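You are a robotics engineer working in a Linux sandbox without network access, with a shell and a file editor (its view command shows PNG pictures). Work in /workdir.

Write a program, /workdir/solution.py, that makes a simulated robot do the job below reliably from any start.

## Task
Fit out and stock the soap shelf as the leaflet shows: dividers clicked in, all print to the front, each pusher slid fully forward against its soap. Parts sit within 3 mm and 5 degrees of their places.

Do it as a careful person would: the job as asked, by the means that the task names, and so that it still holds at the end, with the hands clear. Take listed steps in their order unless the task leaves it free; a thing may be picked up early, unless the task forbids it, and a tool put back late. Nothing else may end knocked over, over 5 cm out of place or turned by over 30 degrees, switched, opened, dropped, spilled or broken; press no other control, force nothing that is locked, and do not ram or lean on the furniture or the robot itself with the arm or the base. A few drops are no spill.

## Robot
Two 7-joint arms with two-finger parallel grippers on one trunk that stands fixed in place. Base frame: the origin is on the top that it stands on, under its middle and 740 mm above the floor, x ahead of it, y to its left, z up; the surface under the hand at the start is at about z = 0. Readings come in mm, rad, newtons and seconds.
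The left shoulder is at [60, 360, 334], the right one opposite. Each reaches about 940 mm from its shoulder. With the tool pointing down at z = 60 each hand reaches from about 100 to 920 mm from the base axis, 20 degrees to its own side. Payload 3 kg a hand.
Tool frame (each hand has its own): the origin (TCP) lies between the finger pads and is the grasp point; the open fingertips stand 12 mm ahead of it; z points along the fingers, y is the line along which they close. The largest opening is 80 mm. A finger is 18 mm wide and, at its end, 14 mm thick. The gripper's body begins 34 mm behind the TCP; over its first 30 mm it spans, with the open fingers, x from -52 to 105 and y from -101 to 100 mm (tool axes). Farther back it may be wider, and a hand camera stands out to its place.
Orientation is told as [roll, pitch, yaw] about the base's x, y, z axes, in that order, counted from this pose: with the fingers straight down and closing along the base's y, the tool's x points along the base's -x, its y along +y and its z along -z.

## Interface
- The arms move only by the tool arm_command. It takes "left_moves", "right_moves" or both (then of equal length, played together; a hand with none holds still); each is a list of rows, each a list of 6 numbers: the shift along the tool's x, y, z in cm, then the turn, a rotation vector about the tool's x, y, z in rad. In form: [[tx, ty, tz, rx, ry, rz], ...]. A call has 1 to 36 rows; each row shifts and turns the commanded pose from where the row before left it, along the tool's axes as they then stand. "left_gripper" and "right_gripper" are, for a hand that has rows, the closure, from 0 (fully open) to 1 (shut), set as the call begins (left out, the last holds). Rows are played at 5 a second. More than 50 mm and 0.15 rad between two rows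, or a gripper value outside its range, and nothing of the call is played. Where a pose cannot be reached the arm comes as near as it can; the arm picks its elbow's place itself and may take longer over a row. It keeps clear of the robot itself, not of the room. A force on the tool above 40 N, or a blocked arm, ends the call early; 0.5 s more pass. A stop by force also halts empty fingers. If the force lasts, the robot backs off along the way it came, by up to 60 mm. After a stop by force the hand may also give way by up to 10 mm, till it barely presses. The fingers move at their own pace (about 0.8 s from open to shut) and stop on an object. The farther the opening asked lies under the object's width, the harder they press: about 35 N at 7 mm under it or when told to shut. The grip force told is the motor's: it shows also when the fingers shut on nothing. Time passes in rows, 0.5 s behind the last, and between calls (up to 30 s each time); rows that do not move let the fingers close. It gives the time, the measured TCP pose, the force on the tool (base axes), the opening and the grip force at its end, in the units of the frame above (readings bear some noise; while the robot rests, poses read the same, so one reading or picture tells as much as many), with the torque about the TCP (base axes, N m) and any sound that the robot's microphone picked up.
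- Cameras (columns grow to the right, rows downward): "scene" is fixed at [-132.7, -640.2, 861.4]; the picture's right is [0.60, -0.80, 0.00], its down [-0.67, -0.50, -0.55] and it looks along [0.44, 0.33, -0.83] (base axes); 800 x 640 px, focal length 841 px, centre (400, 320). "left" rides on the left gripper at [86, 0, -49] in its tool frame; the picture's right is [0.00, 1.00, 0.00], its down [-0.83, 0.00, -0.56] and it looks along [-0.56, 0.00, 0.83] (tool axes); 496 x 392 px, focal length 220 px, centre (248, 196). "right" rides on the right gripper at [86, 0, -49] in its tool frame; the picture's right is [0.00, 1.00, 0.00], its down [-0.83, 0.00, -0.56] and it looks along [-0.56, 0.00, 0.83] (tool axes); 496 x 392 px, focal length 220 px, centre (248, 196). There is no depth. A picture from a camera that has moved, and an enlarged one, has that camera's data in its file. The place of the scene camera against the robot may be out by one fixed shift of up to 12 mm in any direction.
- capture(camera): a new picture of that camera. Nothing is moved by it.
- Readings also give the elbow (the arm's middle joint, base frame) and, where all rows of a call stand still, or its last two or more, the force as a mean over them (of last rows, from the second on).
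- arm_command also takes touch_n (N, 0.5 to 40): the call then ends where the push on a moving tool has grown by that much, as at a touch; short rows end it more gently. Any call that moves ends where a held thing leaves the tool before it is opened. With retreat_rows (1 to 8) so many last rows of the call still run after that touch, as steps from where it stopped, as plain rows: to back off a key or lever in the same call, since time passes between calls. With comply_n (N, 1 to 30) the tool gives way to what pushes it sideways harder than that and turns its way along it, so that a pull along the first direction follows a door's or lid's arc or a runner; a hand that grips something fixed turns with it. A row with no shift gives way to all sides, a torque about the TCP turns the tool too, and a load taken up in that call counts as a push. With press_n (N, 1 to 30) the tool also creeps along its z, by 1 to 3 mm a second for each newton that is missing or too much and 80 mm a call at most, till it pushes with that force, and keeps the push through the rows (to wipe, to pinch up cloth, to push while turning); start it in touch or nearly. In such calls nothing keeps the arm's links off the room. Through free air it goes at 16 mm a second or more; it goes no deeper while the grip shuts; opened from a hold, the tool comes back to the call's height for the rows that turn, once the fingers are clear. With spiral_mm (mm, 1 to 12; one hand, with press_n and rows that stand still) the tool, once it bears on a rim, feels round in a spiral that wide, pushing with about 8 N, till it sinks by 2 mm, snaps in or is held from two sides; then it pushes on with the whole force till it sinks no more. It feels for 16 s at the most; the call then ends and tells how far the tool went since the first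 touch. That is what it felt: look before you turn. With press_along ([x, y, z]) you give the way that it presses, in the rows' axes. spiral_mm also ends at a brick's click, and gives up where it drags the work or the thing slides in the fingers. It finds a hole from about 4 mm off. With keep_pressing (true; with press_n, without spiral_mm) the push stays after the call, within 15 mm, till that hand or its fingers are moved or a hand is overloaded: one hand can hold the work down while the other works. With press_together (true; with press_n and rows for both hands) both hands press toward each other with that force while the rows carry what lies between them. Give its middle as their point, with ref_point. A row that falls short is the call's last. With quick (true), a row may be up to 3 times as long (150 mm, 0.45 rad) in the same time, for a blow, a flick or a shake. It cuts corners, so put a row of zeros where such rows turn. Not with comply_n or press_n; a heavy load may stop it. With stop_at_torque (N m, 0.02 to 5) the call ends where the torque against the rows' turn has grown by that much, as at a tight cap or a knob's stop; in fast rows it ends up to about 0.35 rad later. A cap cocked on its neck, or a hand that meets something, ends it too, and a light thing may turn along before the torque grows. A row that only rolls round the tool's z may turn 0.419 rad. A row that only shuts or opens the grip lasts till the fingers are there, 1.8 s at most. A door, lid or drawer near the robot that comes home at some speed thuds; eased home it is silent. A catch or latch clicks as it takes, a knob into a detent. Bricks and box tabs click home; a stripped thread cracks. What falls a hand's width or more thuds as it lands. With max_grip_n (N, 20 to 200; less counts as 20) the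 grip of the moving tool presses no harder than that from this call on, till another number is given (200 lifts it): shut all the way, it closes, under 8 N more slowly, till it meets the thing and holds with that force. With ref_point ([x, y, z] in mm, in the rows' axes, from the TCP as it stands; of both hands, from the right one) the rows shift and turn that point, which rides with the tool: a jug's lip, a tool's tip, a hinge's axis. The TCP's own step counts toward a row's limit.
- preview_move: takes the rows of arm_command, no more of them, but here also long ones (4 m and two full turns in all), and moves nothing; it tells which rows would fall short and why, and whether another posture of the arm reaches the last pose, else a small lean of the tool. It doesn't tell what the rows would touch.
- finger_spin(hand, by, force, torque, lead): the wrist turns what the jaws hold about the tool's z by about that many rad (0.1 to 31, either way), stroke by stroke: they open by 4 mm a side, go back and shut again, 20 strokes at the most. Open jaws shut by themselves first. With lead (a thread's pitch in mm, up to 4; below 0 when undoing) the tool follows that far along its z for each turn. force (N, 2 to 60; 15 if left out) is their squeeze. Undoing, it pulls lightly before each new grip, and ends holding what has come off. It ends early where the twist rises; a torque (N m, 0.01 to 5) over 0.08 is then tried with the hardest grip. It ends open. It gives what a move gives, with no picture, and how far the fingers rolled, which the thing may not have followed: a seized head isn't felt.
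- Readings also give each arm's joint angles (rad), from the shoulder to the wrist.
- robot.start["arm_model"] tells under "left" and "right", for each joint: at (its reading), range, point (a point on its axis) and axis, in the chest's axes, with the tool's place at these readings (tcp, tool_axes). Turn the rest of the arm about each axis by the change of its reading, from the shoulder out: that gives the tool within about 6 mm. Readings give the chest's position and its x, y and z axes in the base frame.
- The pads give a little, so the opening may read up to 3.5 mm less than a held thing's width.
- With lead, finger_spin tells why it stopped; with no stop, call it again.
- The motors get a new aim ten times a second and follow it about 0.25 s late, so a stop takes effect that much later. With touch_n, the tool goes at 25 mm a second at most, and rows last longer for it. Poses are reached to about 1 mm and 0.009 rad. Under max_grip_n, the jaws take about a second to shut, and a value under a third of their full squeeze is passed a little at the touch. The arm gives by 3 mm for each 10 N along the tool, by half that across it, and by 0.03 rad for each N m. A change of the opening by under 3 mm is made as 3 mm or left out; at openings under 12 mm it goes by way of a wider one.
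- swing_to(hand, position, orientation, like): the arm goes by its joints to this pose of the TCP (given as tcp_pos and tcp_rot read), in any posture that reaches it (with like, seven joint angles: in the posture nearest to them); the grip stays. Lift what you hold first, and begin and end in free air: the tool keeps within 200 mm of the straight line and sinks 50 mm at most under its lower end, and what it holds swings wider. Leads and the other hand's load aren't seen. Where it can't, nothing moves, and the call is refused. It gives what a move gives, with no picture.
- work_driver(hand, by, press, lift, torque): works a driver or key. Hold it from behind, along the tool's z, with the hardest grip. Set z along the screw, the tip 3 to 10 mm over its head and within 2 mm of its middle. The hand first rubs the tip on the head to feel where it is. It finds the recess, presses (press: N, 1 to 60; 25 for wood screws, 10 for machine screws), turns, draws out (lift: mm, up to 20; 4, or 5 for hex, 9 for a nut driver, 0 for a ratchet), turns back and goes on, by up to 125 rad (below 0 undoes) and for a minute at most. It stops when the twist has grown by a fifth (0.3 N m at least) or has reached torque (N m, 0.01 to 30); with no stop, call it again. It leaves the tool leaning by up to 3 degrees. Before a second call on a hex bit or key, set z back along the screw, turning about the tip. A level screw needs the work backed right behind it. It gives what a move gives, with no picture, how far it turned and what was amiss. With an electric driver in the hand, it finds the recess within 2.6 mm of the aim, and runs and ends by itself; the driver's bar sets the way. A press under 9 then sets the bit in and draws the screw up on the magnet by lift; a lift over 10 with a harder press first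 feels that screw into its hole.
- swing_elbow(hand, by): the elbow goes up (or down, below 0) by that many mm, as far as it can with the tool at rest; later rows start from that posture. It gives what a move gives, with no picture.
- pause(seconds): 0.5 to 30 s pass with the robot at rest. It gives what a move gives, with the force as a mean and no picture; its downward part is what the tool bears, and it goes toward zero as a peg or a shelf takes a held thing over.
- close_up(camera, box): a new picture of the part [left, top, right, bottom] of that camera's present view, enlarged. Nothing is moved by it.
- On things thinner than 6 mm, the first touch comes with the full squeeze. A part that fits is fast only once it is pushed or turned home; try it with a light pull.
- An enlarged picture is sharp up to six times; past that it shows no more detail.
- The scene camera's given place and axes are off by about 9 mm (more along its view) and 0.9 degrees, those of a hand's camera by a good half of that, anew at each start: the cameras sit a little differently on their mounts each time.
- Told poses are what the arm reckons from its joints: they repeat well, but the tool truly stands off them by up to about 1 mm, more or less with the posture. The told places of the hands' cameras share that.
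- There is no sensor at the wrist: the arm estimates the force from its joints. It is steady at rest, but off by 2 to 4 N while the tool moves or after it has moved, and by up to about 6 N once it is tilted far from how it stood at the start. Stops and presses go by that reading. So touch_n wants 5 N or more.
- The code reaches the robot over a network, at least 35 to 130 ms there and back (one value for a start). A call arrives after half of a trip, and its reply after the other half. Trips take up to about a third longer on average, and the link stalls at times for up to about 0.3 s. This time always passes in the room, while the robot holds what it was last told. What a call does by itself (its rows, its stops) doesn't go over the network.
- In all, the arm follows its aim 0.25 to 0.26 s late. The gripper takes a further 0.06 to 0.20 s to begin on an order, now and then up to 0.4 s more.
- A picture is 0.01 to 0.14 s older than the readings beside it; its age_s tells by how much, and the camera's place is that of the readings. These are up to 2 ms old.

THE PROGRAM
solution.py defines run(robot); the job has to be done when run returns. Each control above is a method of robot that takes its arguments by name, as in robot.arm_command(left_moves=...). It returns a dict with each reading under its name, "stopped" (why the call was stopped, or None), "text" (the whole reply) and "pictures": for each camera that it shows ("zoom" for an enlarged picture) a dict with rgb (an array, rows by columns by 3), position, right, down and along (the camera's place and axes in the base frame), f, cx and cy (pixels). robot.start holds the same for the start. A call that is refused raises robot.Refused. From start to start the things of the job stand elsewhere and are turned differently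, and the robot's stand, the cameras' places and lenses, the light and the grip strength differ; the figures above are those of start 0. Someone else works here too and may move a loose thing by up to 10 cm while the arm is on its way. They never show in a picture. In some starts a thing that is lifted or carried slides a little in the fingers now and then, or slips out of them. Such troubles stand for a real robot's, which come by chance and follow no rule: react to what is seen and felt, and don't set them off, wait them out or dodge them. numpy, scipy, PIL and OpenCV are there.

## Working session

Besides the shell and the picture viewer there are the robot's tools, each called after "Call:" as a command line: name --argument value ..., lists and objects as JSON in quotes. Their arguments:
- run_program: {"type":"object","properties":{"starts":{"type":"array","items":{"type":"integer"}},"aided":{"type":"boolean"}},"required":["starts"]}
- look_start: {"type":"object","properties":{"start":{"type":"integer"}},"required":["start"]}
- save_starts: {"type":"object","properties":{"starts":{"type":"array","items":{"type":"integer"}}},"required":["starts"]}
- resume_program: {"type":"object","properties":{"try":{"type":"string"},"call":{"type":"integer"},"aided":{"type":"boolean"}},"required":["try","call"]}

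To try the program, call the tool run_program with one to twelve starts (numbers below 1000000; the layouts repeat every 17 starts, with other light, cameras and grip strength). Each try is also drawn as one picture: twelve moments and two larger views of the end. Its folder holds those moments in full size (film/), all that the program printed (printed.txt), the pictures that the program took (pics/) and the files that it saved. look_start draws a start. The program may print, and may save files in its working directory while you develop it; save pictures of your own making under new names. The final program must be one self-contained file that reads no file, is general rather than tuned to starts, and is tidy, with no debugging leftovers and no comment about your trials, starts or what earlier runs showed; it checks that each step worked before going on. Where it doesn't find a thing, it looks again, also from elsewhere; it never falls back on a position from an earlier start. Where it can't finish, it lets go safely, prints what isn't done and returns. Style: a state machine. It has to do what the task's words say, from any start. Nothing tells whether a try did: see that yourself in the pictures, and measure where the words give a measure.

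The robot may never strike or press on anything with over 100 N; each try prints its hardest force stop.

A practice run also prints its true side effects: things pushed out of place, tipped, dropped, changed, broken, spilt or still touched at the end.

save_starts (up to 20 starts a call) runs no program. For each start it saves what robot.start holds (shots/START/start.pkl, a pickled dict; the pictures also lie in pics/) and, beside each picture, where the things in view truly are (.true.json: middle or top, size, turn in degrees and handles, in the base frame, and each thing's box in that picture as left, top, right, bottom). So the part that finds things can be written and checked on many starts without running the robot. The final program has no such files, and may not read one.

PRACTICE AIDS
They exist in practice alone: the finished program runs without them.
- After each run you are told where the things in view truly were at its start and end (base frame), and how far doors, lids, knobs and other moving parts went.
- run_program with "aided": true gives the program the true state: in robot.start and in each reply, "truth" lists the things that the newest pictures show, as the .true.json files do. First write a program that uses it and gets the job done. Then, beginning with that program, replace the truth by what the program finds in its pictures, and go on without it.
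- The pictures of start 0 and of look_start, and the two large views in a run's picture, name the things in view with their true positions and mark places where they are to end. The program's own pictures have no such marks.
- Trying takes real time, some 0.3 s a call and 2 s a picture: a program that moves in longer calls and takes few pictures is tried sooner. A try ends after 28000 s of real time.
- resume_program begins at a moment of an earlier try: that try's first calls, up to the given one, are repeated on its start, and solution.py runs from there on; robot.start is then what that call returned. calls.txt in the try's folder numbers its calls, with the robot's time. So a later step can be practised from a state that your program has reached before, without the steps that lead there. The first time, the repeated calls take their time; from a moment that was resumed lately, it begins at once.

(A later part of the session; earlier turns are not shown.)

```bash
cd /workdir && cat src/00_head.py src/10_geometry.py src/20_chain.py
```

```text
"""Fit out and stock the soap shelf as its leaflet shows.

Lengths are in mm, poses are 4 x 4 matrices in the base frame. Every thing has its origin in the
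middle of its foot, z up, and its print (if any) on the side that faces its own -x.
"""
import bisect
import collections
import copy
import functools
import itertools

import cv2
import numpy as np
from scipy import ndimage
from scipy.sparse.csgraph import dijkstra
from scipy.spatial.distance import cdist
from scipy.spatial.transform import Rotation


# ---------------------------------------------------------------------------------- geometry

X, Y, Z = np.eye(3)
FINGERS_DOWN = np.diag([-1.0, 1.0, -1.0, 1.0])


def unit(v):
    return v / np.linalg.norm(v, axis=-1, keepdims=True)


def turn(axis, angle):
    """Rotation matrices about a unit axis, for one angle or an array of them."""
    k = np.cross(np.eye(3), axis)
    a = np.asarray(angle, float)[..., None, None]
    return np.eye(3) + np.sin(a) * k + (1 - np.cos(a)) * (k @ k)


def times(matrices, vectors):
    return (matrices @ vectors[..., None])[..., 0]


def frame(x=0.0, y=0.0, z=0.0, yaw=0.0, pitch=0.0, roll=0.0):
    pose = np.eye(4)
    pose[:3, :3] = turn(Z, yaw) @ turn(Y, pitch) @ turn(X, roll)
    pose[:3, 3] = x, y, z
    return pose


def nudge(step):
    """The pose of a shift and a rotation vector."""
    pose = np.eye(4)
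    pose[:3, :3] = cv2.Rodrigues(np.asarray(step[3:6], float))[0]
    pose[:3, 3] = step[:3]
    return pose


def step_of(pose):
    return np.r_[pose[:3, 3], Rotation.from_matrix(pose[:3, :3]).as_rotvec()]


def inverse(pose):
    out = np.eye(4)
    out[:3, :3] = pose[:3, :3].T
    out[:3, 3] = -pose[:3, :3].T @ pose[:3, 3]
    return out


def apply(pose, points):
    return np.asarray(points, float) @ pose[:3, :3].T + pose[:3, 3]


def between(a, b, share):
    pose = a @ nudge(np.r_[0, 0, 0, step_of(inverse(a) @ b)[3:] * share])
    pose[:3, 3] += (b[:3, 3] - a[:3, 3]) * share
    return pose


def raised(pose, dz):
    return frame(z=dz) @ pose


def yaw_of(pose):
    return np.arctan2(pose[1, 0], pose[0, 0])


def angles_of(pose):
    """Roll, pitch and yaw."""
    yaw = yaw_of(pose)
    rest = turn(Z, -yaw) @ pose[:3, :3]
    return [np.arctan2(-rest[1, 2], rest[1, 1]), np.arctan2(-rest[2, 0], rest[0, 0]), yaw]


def on_table(pose):
    return frame(*pose[:2, 3], 0, yaw_of(pose))


def upright(pose):
    return pose[2, 2] > 0.998


def apart(a, b):
    """Distance and angle between two poses."""
    step = step_of(inverse(a) @ b)
    return np.linalg.norm(step[:3]), np.linalg.norm(step[3:])


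def orthonormal(matrix):
    u, _, vt = np.linalg.svd(matrix)
    return u @ vt


def ramp(value, nothing, full):
    return np.clip((value - nothing) / (full - nothing), 0, 1)


class Solids:
    """Blocks (x0, x1, y0, y1, z0, z1), each given with the pose of its frame."""

    def __init__(self, posed_blocks):
        poses = np.array([inverse(pose) for pose, _ in posed_blocks], np.float32)
        blocks = np.array([block for _, block in posed_blocks], np.float32)
        self.rot = poses[:, :3, :3].reshape(-1, 3).T
        self.shift = (poses[:, :3, 3] - (blocks[:, 0::2] + blocks[:, 1::2]) / 2)
        self.half = (blocks[:, 1::2] - blocks[:, 0::2]) / 2

    def local(self, points):
        flat = np.asarray(points, np.float32) @ self.rot
        return flat.reshape(*flat.shape[:-1], len(self.half), 3) + self.shift

    def gaps(self, points):
        """Signed distance of each point from each block."""
        x, y, z = np.moveaxis(abs(self.local(points)) - self.half, -1, 0)
        outside = np.maximum(x, 0) ** 2 + np.maximum(y, 0) ** 2 + np.maximum(z, 0) ** 2
        return np.sqrt(outside) + np.minimum(np.maximum(np.maximum(x, y), z), 0)

    def distance(self, points):
        return self.gaps(points).min(-1)

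    def hide(self, points, eye):
        """Which of the points cannot be seen from the eye."""
        start = self.local(points)
        ray = self.local(eye) - start
        ray[abs(ray) < 1e-6] = 1e-6
        a, b = (0.3 - self.half - start) / ray, (self.half - 0.3 - start) / ray
        enter, leave = np.minimum(a, b).max(-1), np.maximum(a, b).min(-1)
        return ((leave > np.maximum(enter, 0)) & (enter < 1)).any(-1)


# -------------------------------------------------------------------------------- kinematics

def angle_about(axis, a, b):
    return np.arctan2(np.cross(a, b) @ axis, (a * b).sum(-1) - (a @ axis) * (b @ axis))


def two_turns(outer, inner, a, b, branch):
    """Angles about two crossing axes that carry the vectors a to b; NaN where there are none."""
    c = outer @ inner
    p, q = b @ outer, a @ inner
    u, v = (p - c * q) / (1 - c * c), (q - c * p) / (1 - c * c)
    w2 = ((a * a).sum(-1) - u * u - v * v - 2 * u * v * c) / (1 - c * c)
    w = branch * np.sqrt(np.where(w2 >= 0, w2, np.nan))
    middle = u[:, None] * outer + v[:, None] * inner + w[:, None] * np.cross(outer, inner)
    return angle_about(outer, middle, b), angle_about(inner, a, middle)


class Chain:
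    """One arm's joints, and its links as a set of balls. Works on many postures at once."""

    def __init__(self, start, side):
        model = start['arm_model'][side]
        chest = np.array(start['chest axes'], float).T
        origin = np.array(start['chest position'], float)
        self.at = np.array(model['at'])
        self.low, self.high = np.array(model['range']).T
        self.point = np.array(model['point']) @ chest.T + origin
        self.axis = unit(np.array(model['axis']) @ chest.T)
        self.tool = np.eye(4)
        self.tool[:3, :3] = orthonormal(chest @ np.array(model['tool_axes']).T)
        self.tool[:3, 3] = chest @ model['tcp'] + origin
        self.shoulder = self.point[1]
        s, e, w, f = self.point[[1, 3, 4, 6]]
        a = self.axis.copy()
        a[0::2] *= np.sign(a[0] @ Z)
        balls = [(0, s - 72 * a[1], 58), (0, s - 40 * a[1] - 75 * Z, 58),
                 (1, s + 72 * a[1], 58), (1, s + 40 * a[1] + 75 * a[2], 58),
                 (1, s + 160 * a[2], 58), (2, s + 240 * a[2], 60),
                 (2, e + 55 * a[3], 62), (3, e - 55 * a[3], 62), (3, w - 300 * a[4], 60),
                 (4, w - 230 * a[4], 56), (4, w - 160 * a[4] + 55 * a[5], 48),
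                 (4, w - 85 * a[4] + 85 * a[5], 42), (4, w + 80 * a[5], 52), (4, w, 52),
                 (5, f - 140 * a[6], 50), (5, f - 90 * a[6], 47), (6, f - 38 * a[6], 47)]
        self.ball_link = np.array([b[0] for b in balls])
        self.ball_centre = np.array([b[1] for b in balls])
        self.ball_radius = np.array([b[2] for b in balls], float)

    def links(self, q):
        """How each link has moved since the model's posture: rotations and shifts."""
        rot, shift = np.tile(np.eye(3), (len(q), 1, 1)), np.zeros((len(q), 3))
        rots, shifts = [], []
        for j in range(7):
            joint = turn(self.axis[j], q[:, j] - self.at[j])
            shift = shift + times(rot, self.point[j] - joint @ self.point[j])
            rot = rot @ joint
            rots.append(rot)
            shifts.append(shift)
        return np.stack(rots, 1), np.stack(shifts, 1)

    def tool_pose(self, q):
        rot, shift = self.links(q[None])
        pose = np.eye(4)
        pose[:3, :3], pose[:3, 3] = rot[0, 6], shift[0, 6]
        return pose @ self.tool

    def balls(self, q, on_tool):
        """Centres and radii of the arm's balls, followed by those given in the tool frame."""
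        rot, shift = self.links(q)
        link = np.r_[self.ball_link, np.full(len(on_tool), 6)]
        centre = np.r_[self.ball_centre, apply(self.tool, on_tool[:, :3])]
        return times(rot[:, link], centre) + shift[:, link], np.r_[self.ball_radius, on_tool[:, 3]]

    def solve(self, pose, count=120):
        """All postures that reach a pose, for so many angles of the last joint."""
        s, e, w, k = self.point[1], self.point[3], self.point[4], self.axis
        last = np.linspace(self.low[6], self.high[6], count) - self.at[6]
        moved = pose @ inverse(self.tool)
        undo = turn(k[6], -last)
        rot = moved[:3, :3] @ undo
        shift = apply(moved, self.point[6] - undo @ self.point[6])
        fore, upper = w - e, s - e
        cos = fore @ fore + upper @ upper - ((rot @ w + shift - s) ** 2).sum(1)
        cos /= 2 * np.linalg.norm(fore) * np.linalg.norm(upper)
        t4 = angle_about(k[3], fore, upper) - np.arccos(np.where(abs(cos) <= 1, cos, np.nan))
        elbow = turn(k[3], t4)
        found = []
        for wrist, shoulder in itertools.product((1, -1), repeat=2):
            t5, t6 = two_turns(k[4], k[5], times(rot.swapaxes(1, 2), s - shift) - w,
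                               times(elbow.swapaxes(1, 2), upper) - fore, wrist)
            arm = rot @ (elbow @ turn(k[4], t5) @ turn(k[5], t6)).swapaxes(1, 2)
            t1, t2 = two_turns(k[0], k[1], np.tile(k[2], (count, 1)), arm @ k[2], shoulder)
            rest = (turn(k[0], t1) @ turn(k[1], t2)).swapaxes(1, 2) @ arm
            t3 = angle_about(k[2], k[3], rest @ k[3])
            found.append(np.column_stack([t1, t2, t3, t4, t5, t6, last]) + self.at)
        q = np.concatenate(found)
        q = q[np.isfinite(q).all(1)]
        middle = (self.low + self.high) / 2
        q = (q - middle + np.pi) % (2 * np.pi) - np.pi + middle
        return q[self.slack(q).min(1) > 0]

    def slack(self, q):
        return np.minimum(q - self.low, self.high - q)

    def follow(self, q, pose):
        """The postures that rows lead to from q, by the least motion, and which of them arrive."""
        for _ in range(6):
            rot, shift = self.links(q)
            tip = rot[:, 6] @ self.tool[:3, 3] + shift[:, 6]
            off = pose[:3, :3] @ (rot[:, 6] @ self.tool[:3, :3]).swapaxes(1, 2)
            error = np.c_[(pose[:3, 3] - tip) / 1000, (off - off.swapaxes(1, 2))[:, (2, 0, 1), (1, 2, 0)] / 2]
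            if abs(error).max() < 2e-4:
                break
            axes = times(rot, self.axis)
            levers = tip[:, None] - times(rot, self.point) - shift
            jac = np.concatenate([np.cross(axes, levers) / 1000, axes], 2)
            square = jac.swapaxes(1, 2) @ jac + 1e-5 * np.eye(6)
            q = q + (jac @ np.linalg.solve(square, error[..., None]))[..., 0]
        return q, abs(error).max(1) < 1e-3
```

```bash
cd /workdir && cat src/30_shapes.py src/50_arms.py
```

```text
# ------------------------------------------------------------------------ the things of the job

FLAVOURS = ('rose', 'lemon', 'ocean')
LANE_Y = {'rose': 66.0, 'lemon': 0.0, 'ocean': -66.0}
DIVIDER_Y = (99.0, 33.0, -33.0, -99.0)
STOP_X, TICKET_X, SIGN_X = -77.3, -116.1, 83.0
LANE_FRONT = -72.0                 # where the first box of a lane stands against the rail
PUSHER_HOME = 50.3                 # the face of a pusher that is drawn back
STORED_Z, SEAT_Z = 4.0, 12.0       # the foot of a part in its holder, and in the shelf
RUNNER_Z, STRIP_Z, RAIL_Z = 16.0, 23.0, 27.0


def outline(x0, x1, y0, y1, z):
    corners = [(x0, y0, z), (x1, y0, z), (x1, y1, z), (x0, y1, z)]
    return list(zip(corners, corners[1:] + corners[:1]))


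def opening(x, y, length, width, z):
    return outline(x - length / 2, x + length / 2, y - width / 2, y + width / 2, z)


def block_edges(x0, x1, y0, y1, z0, z1):
    posts = [((x, y, z0), (x, y, z1)) for x in (x0, x1) for y in (y0, y1)]
    return outline(x0, x1, y0, y1, z0) + outline(x0, x1, y0, y1, z1) + posts


def along_edges(edges, spacing):
    points, ways = [], []
    for a, b in np.array(edges, float):
        count = max(2, int(np.linalg.norm(b - a) / spacing))
        points.append(a + (b - a) * np.linspace(0, 1, count + 2)[1:-1, None])
        ways.append(np.tile(unit(b - a), (count, 1)))
    return np.concatenate(points), np.concatenate(ways)


class Shape:
    """Blocks that fill a thing, and points along the edges by which it is recognised."""

    def __init__(self, blocks, edges=None, spacing=2.0):
        self.blocks = blocks
        self.low = np.min(blocks, 0)[0::2].astype(float)
        self.high = np.max(blocks, 0)[1::2].astype(float)
        self.bounds = np.column_stack([self.low, self.high]).ravel()
        self.height, self.middle = self.high[2], (self.low + self.high) / 2
        self.corners = np.array(list(itertools.product(*self.bounds.reshape(3, 2))))
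        every_edge = sum((block_edges(*block) for block in blocks), [])
        self.hull = along_edges(every_edge, 6.0)[0]
        self.points, self.ways = along_edges(edges or every_edge, spacing)

    def placed(self, pose):
        return [(pose, block) for block in self.blocks]

    def skin(self):
        """Points spread over the faces, and the outward normals scaled by the area of each."""
        pitch, points, normals = np.sqrt(np.sort(self.high - self.low)[1:].prod()) / 8, [], []
        for block, axis, side in itertools.product(self.blocks, range(3), (0, 1)):
            limits = np.reshape(block, (3, 2))
            counts = np.ceil(np.diff(limits)[:, 0] / pitch).astype(int)
            counts[axis] = 1
            axes = [np.linspace(*limits[k], 2 * counts[k] + 1)[1::2] for k in range(3)]
            axes[axis] = [limits[axis, side]]
            area = np.delete(np.diff(limits)[:, 0] / counts, axis).prod()
            points += itertools.product(*axes)
            normals += [np.eye(3)[axis] * area * (2 * side - 1)] * counts.prod()
        return np.float32(points), np.float32(normals)

    def foot(self, pose):
        """The height of the lowest point."""
        return apply(pose, self.hull)[:, 2].min()

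    def levelled(self, pose):
        """The pose with a nearly level face made level, and on the table if it is nearly there."""
        up = max((*pose[:3, :3].T, *-pose[:3, :3].T), key=lambda axis: axis[2])
        if up[2] > 0.998:
            middle = apply(pose, self.middle)
            pose = frame(*middle) @ nudge(np.r_[0, 0, 0, np.cross(up, Z)]) @ frame(*-middle) @ pose
        foot = self.foot(pose)
        return raised(pose, -foot) if foot < 2 else pose

    def flips(self, *axes):
        """The half turns about these axes through the middle, after no turn at all."""
        return [np.eye(4)] + [frame(*self.middle) @ nudge(np.r_[0, 0, 0, np.pi * axis])
                              @ frame(*-self.middle) for axis in axes]

    def balls(self):
        """Small balls (x, y, z, radius) that stand in for the thing while it is carried."""
        axes = [np.linspace(lo + 3, hi - 3, int((hi - lo) / 45) + 2) if hi - lo > 14 else [0.0]
                for lo, hi in zip(self.low, self.high)]
        grid = np.array(list(itertools.product(*axes)))
        grid = grid[Solids(self.placed(np.eye(4))).distance(grid) < 1]
        return np.c_[grid, np.full(len(grid), 4.0)]


class Group:
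    """Things that sit in the same holder, to be recognised like one shape."""

    def __init__(self, things):
        self.members = [(thing.shape, thing.seat) for thing in things]
        self.points = np.concatenate([apply(seat, s.points) for s, seat in self.members])
        self.ways = np.concatenate([s.ways @ seat[:3, :3].T for s, seat in self.members])

    def placed(self, pose):
        return sum((shape.placed(pose @ seat) for shape, seat in self.members), [])


def shelf_shape():
    blocks = [(-94, -72, -112, 112, 0, RAIL_Z), (72, 94, -112, 112, 0, RAIL_Z),
              (-125, -108, -112, 112, 0, STRIP_Z), (-125, 94, -114, 114, 0, SEAT_Z)]
    blocks += [(-72, 72, y + side - 3, y + side + 3, 0, RUNNER_Z)
               for y in LANE_Y.values() for side in (-20, 20)]
    edges = sum((outline(*b[:4], b[5]) for b in blocks[:3]), [])
    edges += opening(SIGN_X, 0, 4.45, 45.2, RAIL_Z)
    for x, y in itertools.product((-83, 83), DIVIDER_Y):
        edges += opening(x, y, 14.8, 12.7, RAIL_Z)
    for y in LANE_Y.values():
        edges += opening(STOP_X, y, 4.3, 45.1, RAIL_Z) + opening(TICKET_X, y, 4.0, 53.5, STRIP_Z)
    return Shape(blocks, edges, 2.5)


def divider_shape():
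    pegs = [(x - 7, x + 7, -6, 6, 0, 19) for x in (-83, 83)]
    edges = outline(-82, 82, -1.5, 1.5, 52)[0::2] + sum((block_edges(*p) for p in pegs), [])
    edges += [((x, y, 19), (x, y, 44)) for x in (-90, 90) for y in (-1.5, 1.5)]
    return Shape([(-90, 90, -1.5, 1.5, 15, 52), (-72, 72, -1.5, 1.5, 2, 16)] + pegs, edges, 1.5)


def plate_shape(width, height):
    """A plate with softened edges. Seen edge-on, only its corners tell where it is: they count most."""
    block = (-1.5, 1.5, -width / 2, width / 2, 0, height)
    corners = [((-0.8, y, z), (0.8, y, z)) for y in (0.27 - width / 2, width / 2 - 0.27)
               for z in (0.27, height - 0.27)]
    return Shape([block], [e for e in block_edges(*block) if e[0][0] == e[1][0]] + 5 * corners, 1.0)


def sign_shape():
    stem, bar = (-1.5, 1.5, -22, 22, 0, 103), (-1.5, 1.5, -100, 100, 103, 155)
    return Shape([stem, bar])


SHELF = shelf_shape()
DIVIDER = divider_shape()
SIGN = sign_shape()
STOP = plate_shape(44, 46)
TICKET = plate_shape(52, 33)
BOX = Shape([(-16, 16, -29, 29, 0, 88)])
PUSHER = Shape([(0, 3.7, -19.8, 19.8, 0, 69.5), (3.7, 19, -5.8, 5.8, 0, 61.5)])
HOLDER = Shape([(-115, 115, -36, 36, 0, 16)])
RACK = Shape([(-95, -72, -70, 70, 0, 12), (72, 95, -70, 70, 0, 12), (-72, 72, -70, 70, 0, STORED_Z)])
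STAND = Shape([(-30, 30, -50, 50, 0, 30)])
LEAFLET = Shape([(0, 4, -210, 210, 0, 297)], spacing=6.0)
LEAFLET_SEAT = frame(z=8, pitch=np.radians(30))
POST = Shape([(-46, 46, -46, 46, 0, 85), (-120, 78, -29, 29, 85, 105)])
BOOM = Shape([(-16, 16, -16, 16, 0, 1100)], spacing=500)
TABLE = frame(), (-300, 800, -900, 900, -50, 0)
ARM_BASE = Shape([(-154, 66, -88, 88, 0, 70), (-100, 58, -58, 58, 70, 140),
                  (-56, 56, -56, 56, 140, 240)])


@functools.lru_cache(maxsize=200)
def hand_shape(width, camera=True):
    blocks = [(-21, 21, -101, 101, -58, -34), (-32, 32, -101, 101, -100, -58),
              (-52, -28, -17, 17, -86, -47)]
    if camera:
        blocks += [(75, 112, -24, 24, -88, -45), (30, 76, -14, 14, -88, -62)]
    for side in (1, -1):
        blocks.append((-9, 9, *sorted(side * (width / 2 + np.array([0, 14]))), -12, 12))
        blocks.append((-12, 12, *sorted(side * (width / 2 + np.array([3, 26]))), -34, -12))
    return Shape(blocks, spacing=50.0)


def hand_balls(width):
    balls = [(0, y, -66, 32) for y in (-72, -36, 0, 36, 72)]
    balls += [(91, 0, -67, 31), (52, 0, -75, 22), (-36, 0, -66, 24), (-15, -60, -135, 28)]
    for side in (1, -1):
        balls += [(0, side * (width / 2 + 7), 1, 13), (0, side * (width / 2 + 14), -22, 16)]
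    return np.array(balls, float)


class Thing:
    """Something with a shape. It sits on the table, or in a host: a holder, the shelf or a hand."""

    def __init__(self, name, shape, seat, host=None, flavour=None):
        self.name, self.shape, self.flavour = name, shape, flavour
        self.seat, self.host = seat, host
        self.flips = shape.flips()     # the turns by which its pose may still be mistaken
        self.last_seen = []            # where it was before it went missing

    @property
    def pose(self):
        return self.seat if self.host is None else self.host.pose @ self.seat

    def held(self):
        return self.host is not None and not isinstance(self.host, Thing)

    def stands(self):
        """Whether its place is known and it is not in a hand."""
        return self.seat is not None and not self.held() and (self.host is None or self.host.stands())

    def put(self, pose, host):
        self.seat, self.host = pose if host is None else inverse(host.pose) @ pose, host

    def middle(self):
        return apply(self.pose, self.shape.middle)

    def corners(self, margin):
        """The corners of a box that is so much larger than the thing."""
        corners = self.shape.corners
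        return apply(self.pose, corners + margin * np.sign(corners - self.shape.middle))


def blocks_of(things):
    return sum((thing.shape.placed(thing.pose) for thing in things), [])


def gap(shape, poses, posed_shapes):
    """The least gap between a shape, at any of these poses, and other shapes."""
    solids = Solids(sum((other.placed(pose) for other, pose in posed_shapes), []))
    edges = np.concatenate([apply(pose, other.hull) for other, pose in posed_shapes])
    own, least = Solids(shape.placed(np.eye(4))), np.inf
    for pose in poses:
        local = apply(inverse(pose), edges)
        local = local[((local > shape.low - 15) & (local < shape.high + 15)).all(1)]
        least = min(least, solids.distance(apply(pose, shape.hull)).min(),
                    own.distance(local).min(initial=np.inf))
    return least


# -------------------------------------------------------------------------------------- arms

SAFE_Z = 125.0                     # hands and loads travel with their lowest point above this
SHOULDER_MARGIN = 20.0             # the robot keeps this much more distance from the other shoulder
STILL = [0.0] * 6
RESTS = np.array([[-1.40, -0.60, 0.45, 2.46, 0.30, 1.25, -0.3],     # hand out to the side, with
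                  [-0.87, -0.65, 0.00, 2.47, 0.00, 1.30, 0.0],      # the shoulder turned in
                  [-0.30, -0.65, -0.52, 2.47, -0.32, 1.28, 0.3],    # different ways
                  [0.20, -0.72, -0.89, 2.37, -0.56, 1.32, 0.3],
                  [0.50, -0.64, -1.06, 2.23, -0.57, 1.30, 0.3],
                  [0.75, -0.80, -1.16, 2.17, -0.73, 1.42, 0.4]])


def above(tool, height):
    """The pose so far over a tool pose, setting out square to the line along which it closes."""
    return frame(*(height * Z - min(height, 40) * tool[2, 1] * tool[:3, 1])) @ tool


def behind(tool, distance):
    return tool @ frame(z=-distance)


def path_from(tool, length, way=above):
    return [way(tool, part) for part in np.linspace(0, length, int(length / 22) + 2)]


def rows_through(poses):
    return [(step_of(inverse(a) @ b) * (0.1, 0.1, 0.1, 1, 1, 1)).tolist()
            for a, b in zip(poses, poses[1:])]


class Trouble(Exception):
    """A step did not go as it should."""


class Slip(Trouble):
    """What a hand held has left its fingers."""


class Space:
    """How much room the postures of one arm leave to the things and to the robot itself."""

    def __init__(self, arm, things, on_tool, other_q=None):
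        self.chain, self.on_tool = arm.chain, on_tool
        self.solids = Solids([(t.pose, block) for t in things
                              for block in (t.shape.blocks if t.host is None else [t.shape.bounds])])
        other_q = arm.other.q if other_q is None else other_q
        centres, self.other_radii = arm.other.chain.balls(other_q[None], arm.other.balls())
        self.other_centres = centres[0]
        self.other_radii[2] += SHOULDER_MARGIN
        link = np.r_[self.chain.ball_link, np.full(len(on_tool), 7)]
        self.pairs = np.nonzero((link[:, None] >= 5) & (link <= 1)
                                | (link[:, None] == 7) & (link <= 3))
        self.swinging = np.arange(len(link)) >= 4
        self.hand, self.other_hand = link == 7, len(self.chain.ball_link)

    def room(self, q, floor=0.0, hand=True):
        """The least gap of each posture. Without hand, it may near the things and the other hand."""
        centres, radii = self.chain.balls(q, self.on_tool)
        judged = self.swinging if hand else self.swinging & ~self.hand
        things = np.minimum(self.solids.distance(centres[:, judged]), centres[:, judged, 2] - floor)
        other = cdist(centres.reshape(-1, 3), self.other_centres) - self.other_radii
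        other = other.reshape(len(q), len(radii), -1)
        if not hand:
            other[:, self.hand, self.other_hand - 2:] = np.inf
            other[:, self.other_hand - 2:, self.other_hand:] = np.inf
        other = other.min(2)
        a, b = self.pairs
        own = np.linalg.norm(centres[:, a] - centres[:, b], axis=2) - radii[a] - radii[b]
        return np.min([(things - radii[judged]).min(1), (other - radii).min(1) - 28,
                       own.min(1) + 5], 0)

    def lowest(self, q):
        centres, radii = self.chain.balls(q, self.on_tool)
        return (centres[..., 2] - radii).min(1)

    def postures(self, path):
        """Postures at the end of a path of tool poses that rows can follow, and their costs."""
        q = self.chain.solve(path[0])
        cost = np.zeros(len(q))
        for k, pose in enumerate(path):
            if len(q):
                before = q
                q, arrived = self.chain.follow(q, pose)
                slack, swing = self.chain.slack(q).min(1), abs(q - before).max(1)
                last = k == len(path) - 1
                room = self.room(q, hand=last) if last or k % 3 == 0 else np.full(len(q), 99)
                cost = np.maximum(cost, 3 * ramp(slack, 0.25, 0.03) + 3 * ramp(room, 30, 0)
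                                  + 3 * ramp(swing, 0.1, 0.3))
                good = arrived & (slack > 0.03) & (room > 3) & (swing < 0.3)
                q, cost = q[good], cost[good]
        return q, cost + 0.25 * abs(q[:, 4]) + 0.2 * abs(q[:, 2])

    def lift(self, tool, foot, rim):
        """The cost of working at a tool pose, and how far to rise from it before travelling."""
        best = np.inf, None
        for penalty, height in ((0, max(SAFE_Z, rim + 50)), (2, rim + 50), (3.5, rim + 20)):
            if penalty < best[0] and len(self.chain.solve(tool)):
                cost = penalty + self.postures(path_from(tool, height - foot))[1].min(initial=np.inf)
                best = min(best, (cost, height - foot), key=lambda option: option[0])
        return best

    def route(self, start, goal, refused):
        """Postures to swing through, by the shortest free way among random stepping stones."""
        ends = np.array([start, goal])
        floor = min(SAFE_Z - 25, self.lowest(ends).min() - 20)
        at_ends = self.room(ends, floor) - 2

        def free(q):
            away = abs(q[:, None] - ends).max(2)
            return self.room(q, floor) > np.minimum(25, (at_ends + 40 * away).min(1))

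        def passable(a, b):
            line = np.linspace(a, b, int(abs(b - a).max() / 0.03) + 2)
            banned = any(abs(line - q).max(1).min() < 0.15 for q in refused)
            return not banned and free(line[::6]).all() and free(line).all()

        random, stones, known = np.random.default_rng(len(refused)), ends, {}
        for spread in (0.15, 0.3, 0.5, 0.8, 1.2, 0.4):
            new = start + (goal - start) * np.clip(random.uniform(-0.2, 1.2, (120, 1)), 0, 1)
            new = new + random.normal(0, spread, new.shape)
            new = new[self.chain.slack(new).min(1) > 0.08]
            stones = np.r_[stones, new[free(new)][:35]]
            length = np.linalg.norm(stones[:, None] - stones, axis=2) + 0.05
            for edge in (edge for edge, passes in known.items() if not passes):
                length[edge] = length[edge[::-1]] = 0
            for _ in range(150):
                total, after = dijkstra(length, indices=1, return_predecessors=True)
                if not np.isfinite(total[0]):
                    break
                way = [0]
                while way[-1] != 1:
                    edge = (way[-1], after[way[-1]])
                    if edge not in known:
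                        known[edge] = passable(*stones[list(edge)])
                    if not known[edge]:
                        length[edge] = length[edge[::-1]] = 0
                        break
                    way.append(edge[1])
                else:
                    return stones[way]
        return None


class Arm:
    """One arm with its hand and camera: its last readings and its plain moves."""

    def __init__(self, robot, side):
        self.robot, self.side = robot, side
        self.chain, self.camera = Chain(robot.start, side), Camera(robot.start['pictures'][side])
        self.other = self.load = self.grip = None
        self.read(robot.start)
        self.outward = 1 if side == 'left' else -1

    def read(self, reply):
        self.q = np.array(reply[self.side + '_joint angles'], float)
        self.width = reply[self.side + '_gripper_width']
        self.force = np.array(reply[self.side + '_ft_force'], float)
        roll, pitch, yaw = reply[self.side + '_tcp_rot']
        self.pose = frame(*reply[self.side + '_tcp_pos'], yaw, pitch, roll) @ FINGERS_DOWN

    def heed(self, reply):
        """Take in a reply, and make sure that the hands still hold what they held."""
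        self.told, stopped = reply['text'], reply['stopped']
        DEV.reply(self, reply)  # dev
        if 'left the tool' in self.told:
            reply = self.robot.pause(seconds=1.5)
        for arm in (self, self.other):
            arm.read(reply)
        for arm in (self, self.other):
            if arm.load and arm.width < 0.4 * arm.grip.width:
                raise Slip(f'the {arm.load.name} has slipped out of the {arm.side} hand')
        return stopped

    def balls(self, width=None, shape=None, seat=None):
        """The hand and what it holds as balls in the tool frame: as now, or as planned."""
        if width is None:
            width = self.width
            shape, seat = (self.load.shape, self.load.seat) if self.load else (None, None)
        if shape is None:
            return hand_balls(width)
        held = shape.balls()
        return np.r_[hand_balls(width), np.c_[apply(seat, held[:, :3]), held[:, 3]]]

    def rest_for(self, pose):
        """The nearest resting posture that leaves the other hand room above a pose."""
        busy = [(*pose[:2, 3], z) for z in (150, 250, 350, 450)]
        centres, radii = self.chain.balls(RESTS, hand_balls(0))
        radii[2] += SHOULDER_MARGIN
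        room = (np.linalg.norm(centres[:, :, None] - busy, axis=3).min(2) - radii).min(1)
        return RESTS[(np.minimum(room, 170) - 5 * abs(RESTS - self.q).max(1)).argmax()]

    def command(self, rows, **options):
        return self.heed(self.robot.arm_command(**{self.side + '_moves': rows}, **options))

    def glide(self, target, pace=30.0, **options):
        """Move the tool straight to a pose, by so many mm a row. Tells why it stopped, if so."""
        distance, angle = apart(self.pose, target)
        count = min(34, int(max(distance / pace, angle / 0.1)) + 1)
        rows = rows_through([between(self.pose, target, k / count) for k in range(count + 1)])
        stopped = self.command(rows + [STILL] * 2, **options)
        DEV.glide(self, target, stopped, options)  # dev
        return stopped

    def move(self, target, pace=30.0):
        """Glide through free air."""
        if self.glide(target, pace) or apart(self.pose, target)[0] > 5:
            raise Trouble(f'the {self.side} hand did not get where it should')

    def can_follow(self, path):
        moves = {self.side + '_moves': rows_through([self.pose, *path])}
        text = self.robot.preview_move(**moves)['text']
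        if 'every row is in reach' not in text: DEV.log('   preview', text[:200])  # dev
        return 'every row is in reach' in text

    def jaws(self, width, force=200):
        closure = float(np.clip(1 - width / 80, 0, 1))
        self.command([STILL] * 7, max_grip_n=force, **{self.side + '_gripper': closure})

    def swing(self, q, pose):
        angles = np.array(angles_of(pose @ FINGERS_DOWN))
        stopped = self.heed(self.robot.swing_to(hand=self.side, position=pose[:3, 3].tolist(),
                                                orientation=angles.tolist(), like=q.tolist()))
        DEV.swing(self, q, pose, stopped)  # dev
        if stopped:
            raise Trouble(f'the {self.side} arm was stopped on its way')

    def astray(self, q):
        """Whether some link is far from where that posture has it."""
        here, there = self.chain.balls(np.array([self.q, q]), hand_balls(0))[0][:, 4:]
        return np.linalg.norm(here - there, axis=1).max() > 45

    def travel(self, things, goal, pose):
        """Swing to a posture, round the things, in hops short enough to keep to the route."""
        space, refused = Space(self, things, self.balls()), []
        for _ in range(6):
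            way = space.route(self.q, goal, refused)
            if way is None:
                return False
            hops = [q for a, b in zip(way, way[1:])
                    for q in np.linspace(a, b, int(abs(b - a).max() / 0.9) + 2)[1:]]
            for q in hops:
                halfway = (self.q + q) / 2
                try:
                    self.swing(q, pose if q is hops[-1] else self.chain.tool_pose(q))
                except self.robot.Refused as why:
                    DEV.log('refused', why, self.q, q)  # dev
                    refused.append(halfway)
                    break
                if self.astray(q):
                    break
            else:
                return True
        return False

    def look(self, points=None, box=None):
        """A picture of the hand's camera: whole, or enlarged to some points or a box."""
        if points is not None:
            box = self.camera.window(self.pose, points)
        if box is None or box[2] - box[0] > 0.9 * self.camera.size[0]:
            picture = self.robot.capture(camera=self.side)['pictures'][self.side]
        else:
            picture = self.robot.close_up(camera=self.side, box=box)['pictures']['zoom']
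        in_the_way = hand_shape(self.width, camera=False).placed(self.pose) + self.other.blocks()
        return View(picture, self.camera, self.pose[:3, 3], in_the_way)

    def blocks(self):
        centres, radii = self.chain.balls(self.q[None], np.zeros((0, 4)))
        links = [(frame(*c), 0.85 * r * np.tile((-1, 1), 3)) for c, r in zip(centres[0], radii)]
        return links + hand_shape(self.width).placed(self.pose)

    def look_widely(self):
        """The whole view, as four enlarged pictures that overlap a little."""
        width, height = self.camera.size
        w, h = int(0.53 * width), int(0.53 * height)
        return [self.look(box=[int(x), int(y), int(x + w), int(y + h)])
                for x in (0, width - w) for y in (0, height - h)]
```

```bash
cd /workdir && cat src/60_scene.py src/68_crew.py
```

```text
# ------------------------------------------------------------------------ what stands where

FACING_ROBOT = np.radians(np.arange(-60, 61, 2))
ANY_WAY = np.radians(np.arange(-90, 90, 10))
STORED_LOOKS = {DIVIDER: ('ridge', (56,)), STOP: ('dark', (22, 34, 46)),
                TICKET: ('flavour', (22, 33)), SIGN: ('red', (112, 130, 150))}


class Scene:
    """All that is known of the things on the table, and how they are found in pictures."""

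    def __init__(self):
        self.shelf = Thing('shelf', SHELF, None)
        self.leaflet = Thing('leaflet', LEAFLET, None)
        self.rack = Thing('rack', RACK, None)
        self.holder = Thing('holder', HOLDER, None)
        self.stand = Thing('stand', STAND, None)
        self.pushers = [Thing(f'{f} pusher', PUSHER, frame(PUSHER_HOME, y, RUNNER_Z), self.shelf, f)
                        for f, y in LANE_Y.items()]
        self.boxes = [Thing(f'{f} soap', BOX, None, None, f) for f in FLAVOURS * 2]
        self.parts = self.boxes + [Thing('sign', SIGN, frame(z=STORED_Z), self.stand)]
        self.parts += [Thing('divider', DIVIDER, frame(0, y, STORED_Z), self.rack)
                       for y in (-54, -18, 18, 54)]
        self.parts += [Thing('front stop', STOP, frame(x, 0, STORED_Z), self.holder)
                       for x in (20, 60, 100)]
        self.parts += [Thing('ticket', TICKET, frame(x, 0, STORED_Z), self.holder)
                       for x in (-100, -60, -20)]
        self.fixtures = [Thing('post', POST, frame()), Thing('boom', BOOM, frame(z=105, pitch=-0.227)),
                         Thing('wall', Shape([(0, 50, -900, 900, 0, 900)], spacing=500), frame(740))]
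        self.fixtures += [Thing('arm base', ARM_BASE, frame(60, y)) for y in (360, -360)]

    def things(self, *without):
        """The things whose place is known and that no hand holds."""
        every = [self.shelf, self.leaflet, self.rack, self.holder, self.stand]
        every += self.fixtures + self.pushers + self.parts
        return [t for t in every if t not in without and t.host not in without and t.stands()]

    def contents(self, host):
        return [part for part in self.parts if part.host is host]

    def near(self, pose, *without):
        """Blocks of the things that may hide something at this pose."""
        held = [part for part in self.parts if part.held() and part not in without]
        return blocks_of(t for t in self.things(*without) + held
                         if np.linalg.norm(t.pose[:2, 3] - pose[:2, 3]) < 350)

    def vacant(self, ground, *without):
        """The cells of the ground that other things do not take up."""
        taken = [(t.pose, t.shape.bounds + (0, 0, 0, 0, -50, 50)) for t in self.things(*without)
                 if t.host is None and t.name not in ('post', 'boom', 'leaflet')]
        if self.leaflet.stands():
            taken.append((self.leaflet.pose @ inverse(LEAFLET_SEAT), (0, 400, -210, 210, 0, 50)))
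        return ground.clear_of(taken, 8)

    def best_fit(self, views, shape, spots, spread, blocks_without, least):
        fits = [(score, Fit(views, shape, pose, spread, self.near(pose, *blocks_without)))
                for score, pose in spots]
        DEV.log('   candidates', [(round(float(s), 2), round(float(f.support), 2), f.pose[:2, 3].round()) for s, f in fits])  # dev
        fits = [(score + fit.support, fit) for score, fit in fits
                if score > least and fit.support > 0.5]
        return max(fits, key=lambda entry: entry[0])[1].pose if fits else None

    def find_shelf(self, views, ground):
        strip = ground.column(views, 'green', [STRIP_Z]), [(-124.5, -108.5, -112, 112)]
        score, pose = ground.spots([strip], 12, FACING_ROBOT, 1, 60)[0]
        fits = [Fit([view], SHELF, pose, (20, 25, 9, 0.02, 0.02, 0.06),
                    blocks_of(self.pushers + self.contents(self.shelf)) if self.shelf.stands() else [])
                for view in views]
        fit = max(fits, key=lambda fit: fit.support * min(fit.visible, 400))
        DEV.log('   shelf', round(score, 2), round(fit.support, 2), fit.visible)  # dev
        if score > 0.2 and fit.support > 0.7 and fit.visible > 120:
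            return on_table(fit.pose)
        return None

    def find_leaflet(self, views, ground):
        behind = ground.xy[..., 0] > self.shelf.pose[0, 3] + 100
        foot = ground.column(views, 'whole white', [8]), [(0, 20, -210, 210)]
        spots = ground.spots([foot], 24, FACING_ROBOT[15:-15], 4, 60, behind)
        return self.best_fit(views, LEAFLET, [(s, pose @ LEAFLET_SEAT) for s, pose in spots],
                             (10, 35, 4, 0, 0.02, 0.04), [self.leaflet], 0.3)

    def find_holder(self, holder, views, ground):
        """The rack, the holder or the stand, by the parts that are still in it."""
        contents, footprints = self.contents(holder), []
        for shape, (cue, heights) in STORED_LOOKS.items():
            top = np.add(max(shape.blocks, key=lambda block: block[5])[:4], (-1, 1, -1, 1))
            tops = [top + part.seat[:2, 3].repeat(2) for part in contents if part.shape is shape]
            if tops:
                footprints.append((ground.column(views, cue, heights), tops))
        spots = ground.spots(footprints, 14, FACING_ROBOT, 3, 15, self.vacant(ground, holder))
        along = {RACK: (20, 6), HOLDER: (6, 10), STAND: (6, 25)}[holder.shape]
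        return self.best_fit(views, Group(contents), spots, (*along, 0, 0, 0, 0.06), [holder], 0.15)

    def find_box(self, box, views, ground):
        column = ground.column(views, 'whole ' + box.flavour, (10, 44, 80))
        spots = ground.spots([(column, [BOX.bounds[:4]])], 10, ANY_WAY, 2, 25,
                             self.vacant(ground, box))
        return self.best_fit(views, BOX, spots, (7, 7, 0, 0, 0, 0.3), [box], 0.3)

    def find(self, thing, views, ground):
        """Look for a thing that stands on the table, and note its pose if it is there."""
        if thing.shape is BOX:
            pose = self.find_box(thing, views, ground)
        elif thing in (self.rack, self.holder, self.stand):
            pose = self.find_holder(thing, views, ground)
        else:
            pose = (self.find_shelf if thing is self.shelf else self.find_leaflet)(views, ground)
        DEV.found(thing, pose)  # dev
        if pose is not None:
            thing.put(pose, None)
            if thing.shape is BOX:
                thing.flips = BOX.flips(Z)
                self.orient(thing, views)
        return pose is not None

    def orient(self, part, views):
        """Of the poses that look alike in outline, keep those that the print allows."""
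        if len(part.flips) > 1:
            blocks = self.near(part.pose, part)
            scores = np.array([read_print(views, part, part.pose @ flip, blocks)
                               for flip in part.flips])
            order = np.argsort(-np.nan_to_num(scores, nan=0.3), kind='stable')
            if scores[order[0]] > 0.45 and not scores[order[1]] > scores[order[0]] - 0.18:
                order = order[:1]
            elif np.isnan(scores).any():
                order = [k for k in order if not scores[k] < 0.3]
            DEV.log('   orient', part.name, scores, order)  # dev
            first = part.flips[order[0]]
            part.seat = part.seat @ first
            part.flips = [inverse(first) @ part.flips[k] for k in order]

    def lose(self, part, *also_at):
        part.last_seen = [part.pose, *also_at]
        part.seat = part.host = None

    def lost(self):
        return [part for part in self.parts if part.seat is None]

    def hunt(self, part, views, around, reach):
        """Look for a part in any attitude, and note its pose if it is there."""
        pose = Hunt(views, part, self.things(part)).run(around, reach, part.last_seen)
        if pose is None:
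            return False
        pose = part.shape.levelled(pose)
        part.put(pose, None)
        flips = part.shape.flips(*((Z,) if part.shape in (DIVIDER, SIGN) else (X, Y, Z)))
        flips.sort(key=lambda flip: -np.trace((pose @ flip)[:3, :3].T @ part.last_seen[-1][:3, :3]))
        part.seat = pose @ flips[0]
        part.flips = [inverse(flips[0]) @ flip for flip in flips[:4 if part.shape in PRINTS else 1]]
        self.orient(part, views)
        DEV.found(part, part.pose)  # dev
        return True

    def sight(self, host, views, spread):
        """Correct the pose of the shelf or of a holder. Gives the fit, or None if it isn't there."""
        contents = self.contents(host)
        if host is self.shelf:
            shape, blocks = SHELF, blocks_of(self.pushers + contents)
        else:
            shape, blocks = Group(contents), blocks_of([host])
        fit = Fit(views, shape, host.pose, spread, self.near(host.pose, host) + blocks)
        DEV.fit(host.name, fit)  # dev
        if fit.support < 0.6:
            return None
        host.seat = on_table(fit.pose)
        return fit

    def pose_of(self, part, views, shift, turn_by):
        """The pose near the known one at which a resting part is seen; None if it isn't there."""
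        vertical = abs(part.pose[2, :3])
        spread = np.r_[shift + (1 - shift) * vertical, 0.03 + (turn_by - 0.03) * vertical]
        fit = Fit(views, part.shape, part.pose, spread, self.near(part.pose, part), part.shape.middle)
        DEV.fit('resting ' + part.name, fit)  # dev
        return part.shape.levelled(fit.pose) if fit.support > 0.5 else None

    def sight_part(self, part, views, shift, turn_by):
        """Correct the pose of a part that rests by itself, and tell whether it is there."""
        pose = self.pose_of(part, views, shift, turn_by)
        if pose is not None:
            part.put(pose, None)
            self.orient(part, views)
        return pose is not None

    def pose_in_air(self, part, guess, views, shift):
        """The pose of a held part as the other hand's camera sees it."""
        fit = Fit(views, part.shape, guess, np.repeat((shift, shift / 50), 3),
                  self.near(guess, part), part.shape.middle)
        DEV.fit('offered ' + part.name, fit)  # dev
        if fit.support < 0.5:
            raise Trouble(f'the {part.name} is not seen in the hand')
        return fit.pose

    def sight_load(self, part, views, first=False):
        """Correct the seat of a part in the hand, between whose fingers it may have slid."""
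        closing = abs(part.seat[1, :3])
        still, slid = (Fit(views, part.shape, part.pose,
                           np.r_[0.7 + shift * (1 - closing), 0.015 + tilt * closing],
                           self.near(part.pose, part), inverse(part.seat)[:3, 3])
                       for shift, tilt in ((1.5, 0), (12, 0.3)))
        DEV.held(part)  # dev
        DEV.fit('held ' + part.name, still)  # dev
        if slid.support > still.support + 0.05 or still.support < 0.6: DEV.fit('wide ' + part.name, slid)  # dev
        if slid.support > max(0.75, still.support + 0.2):
            DEV.log('   SLID')  # dev
            part.put(slid.pose, part.host)
        elif first and part.shape in (BOX, STOP, TICKET) and still.support > 0.7:
            part.put(still.pose, part.host)
        self.orient(part, views)

    def calibrate(self, camera, views):
        """Settle a camera's seat and the shelf's pose on views of it; tell whether they were enough."""
        spread = np.array([28, 28, 28, 0.03, 0.03, 0.04])
        for share, least in ((1, 0.6), (0.3, 0.7), (0.1, 0.8), (0.1, 0.8)):
            fits = [Fit([view], SHELF, self.shelf.pose, spread * share, blocks_of(self.pushers))
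                    for view in views]
            DEV.log('  supports', [round(float(f.support), 2) for f in fits])  # dev
            marks = [mark for fit in fits if fit.support > least for mark in fit.marks]
            if len(marks) < 3:
                return False
            self.shelf.seat = calibrate(camera, self.shelf.pose, marks)
        DEV.log('calibrated', step_of(inverse(camera.drawn) @ camera.mount) * (1, 1, 1, 1e3, 1e3, 1e3), step_of(self.shelf.pose))  # dev
        return True

    def gone(self, part, views):
        """Whether the pictures show the place where a part should be, but not the part."""
        fit = Fit(views, part.shape, part.pose, (4, 4, 2, 0.03, 0.03, 0.08),
                  self.near(part.pose, part), part.shape.middle)
        DEV.log('   review', part.name, part.pose[:2, 3].round(), round(float(fit.support), 2), fit.visible)  # dev
        return fit.visible > 0.3 * len(part.shape.points) and fit.support < 0.5

    def review(self, views, around, reach):
        """Bring the things near a point up to date. Parts that have left their pose become lost."""
        def within(thing):
            return np.linalg.norm(thing.pose[:2, 3] - around[:2]) < reach

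        for host in filter(within, (self.shelf, self.rack, self.holder, self.stand)):
            if host is self.shelf or self.contents(host):
                if self.sight(host, views, (10, 10, 1, 0, 0, 0.08)) is None:
                    x, y = host.pose[:2, 3]
                    self.find(host, views, Ground(x - 300, x + 300, y - 300, y + 300, 3.0))
        loose = [p for p in self.parts if p.stands() and (p.shape, p.host) != (DIVIDER, self.shelf)]
        for part in [part for part in loose if within(part) and self.gone(part, views)]:
            self.lose(part)

    def name_tickets(self, views):
        """Give each ticket in the holder the flavour whose colour it shows."""
        tickets = [part for part in self.contents(self.holder) if part.shape is TICKET]
        face = np.mgrid[-1.6:2:3.2, -24:25:4, 16:33:4].reshape(3, -1).T
        share = np.zeros((len(tickets), len(FLAVOURS)))
        for (k, ticket), view in itertools.product(enumerate(tickets), views):
            pixels, seen = view.sees(apply(ticket.pose, face), self.near(ticket.pose))
            share[k] += [sample(view.cue(flavour), pixels)[seen].sum() for flavour in FLAVOURS]
        best = max(itertools.permutations(range(3)), key=lambda order: share[range(3), order].sum())
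        DEV.log('   tickets', share.round(), best)  # dev
        for ticket, k in zip(tickets, best):
            ticket.flavour, ticket.name = FLAVOURS[k], FLAVOURS[k] + ' ticket'


# ------------------------------------------------------------------------ both arms together

OUTLOOKS = (((430, 390, 0.6), (430, 100, 0.6)), ((400, 480, 0.2), (330, 200, 0.15)),
            ((260, 330, -0.1), (540, 20, 0.75)))


def unseen(x0, x1, y0, y1, height):
    return Thing('unseen', Shape([(x0, x1, y0, y1, 0, height)], spacing=500), frame())


class Crew:
    """The two arms among the things: how they get about, meet and look round."""

    def __init__(self, robot):
        self.arms = left, right = Arm(robot, 'left'), Arm(robot, 'right')
        left.other, right.other = right, left
        self.scene = Scene()
        self.unseen = [unseen(0, 440, -700, 700, 165), unseen(440, 740, -700, 700, 275)]

    def obstacles(self, *without):
        return self.scene.things(*without) + self.unseen

    def go(self, arm, path):
        """Bring the tool to the end of a path, in a posture from which rows can follow it back."""
        things = self.obstacles()
        postures, costs = Space(arm, things, arm.balls()).postures(path)
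        costs = costs + 0.4 * np.linalg.norm(postures - arm.q, axis=1)
        for _ in range(4):
            if np.isfinite(costs).any():
                q = postures[costs.argmin()]
                if arm.travel(things, q, path[-1]) and (len(path) == 1 or arm.can_follow(path[-2::-1])):
                    return True
                costs[abs(postures - q).max(1) < 0.3] = np.inf
        return False

    def park(self, arm, busy_at=frame(400)):
        rest = arm.rest_for(busy_at)
        if abs(arm.q - rest).max() > 0.2:
            if not arm.travel(self.obstacles(), rest, arm.chain.tool_pose(rest)):
                raise Trouble(f'the {arm.side} arm finds no way to its rest')

    def visit(self, arm, poses):
        """Go to the first of these poses that the arm reaches with ease."""
        space = Space(arm, self.obstacles(), arm.balls())
        return any((space.postures([pose])[1] < 2.5).any() and self.go(arm, [pose]) for pose in poses)

    def back_off(self):
        """Take the hands apart if they are together, and up if they are among the things."""
        for arm in sorted(self.arms, key=lambda arm: arm.load is not None):
            if not arm.load and apart(arm.pose, arm.other.pose)[0] < 190:
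                arm.glide(behind(arm.pose, 90), 15)
            lowest = Space(arm, self.obstacles(), arm.balls()).lowest(arm.q[None])[0]
            if lowest < SAFE_Z - 15:
                arm.glide(above(arm.pose, min(30, SAFE_Z - lowest)), 8)
                arm.glide(raised(arm.pose, max(0, SAFE_Z - lowest - 30)), 20)

    def meet(self, giver, tools):
        """Hold the load out, and bring the other hand behind one of these tool poses on it."""
        for q, pose, tool in meetings(giver, tools, self.obstacles())[:4]:
            self.park(giver.other, pose)
            if (giver.travel(self.obstacles(), q, pose)
                    and self.go(giver.other, path_from(giver.load.pose @ tool, 110, behind))):
                return True
        return False

    def look_over(self, outlooks):
        """Views of the whole table."""
        views = []
        for arm in sorted(self.arms, key=lambda arm: -arm.outward * arm.pose[1, 3]):
            self.park(arm)
        for arm in (arm for arm in self.arms if not arm.load):
            for x, y, pitch in outlooks:
                if self.go(arm, [frame(x, y * arm.outward, 480, pitch=pitch) @ FINGERS_DOWN]):
                    views += arm.look_widely()
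            if arm.camera.table is None:
                arm.look().learn_table()
            self.park(arm)
        return views

    def look_round(self, point, distance, corners=None):
        """Views of a point from all sides, whole or enlarged to some corners."""
        views, yaws = [], [2.4, 0.8, -0.8, -2.4]
        for arm in sorted(self.arms, key=lambda arm: -arm.outward * point[1]):
            if not arm.load and len(views) < 3:
                self.park(arm.other, frame(*point))
                for yaw in sorted(yaws, key=lambda yaw: yaw * np.sign(yaw_of(arm.pose @ FINGERS_DOWN)),
                                  reverse=True):
                    poses = [viewpoint(point, distance + more, yaw + swerve, lean)
                             for lean in (-15, 0, 20) for more in (0, 70) for swerve in (0, 0.4, -0.4)]
                    if self.visit(arm, poses):
                        views.append(arm.look(corners))
                        yaws.remove(yaw)
        DEV.views('round%04d' % DEV.count, views)  # dev
        return views
```

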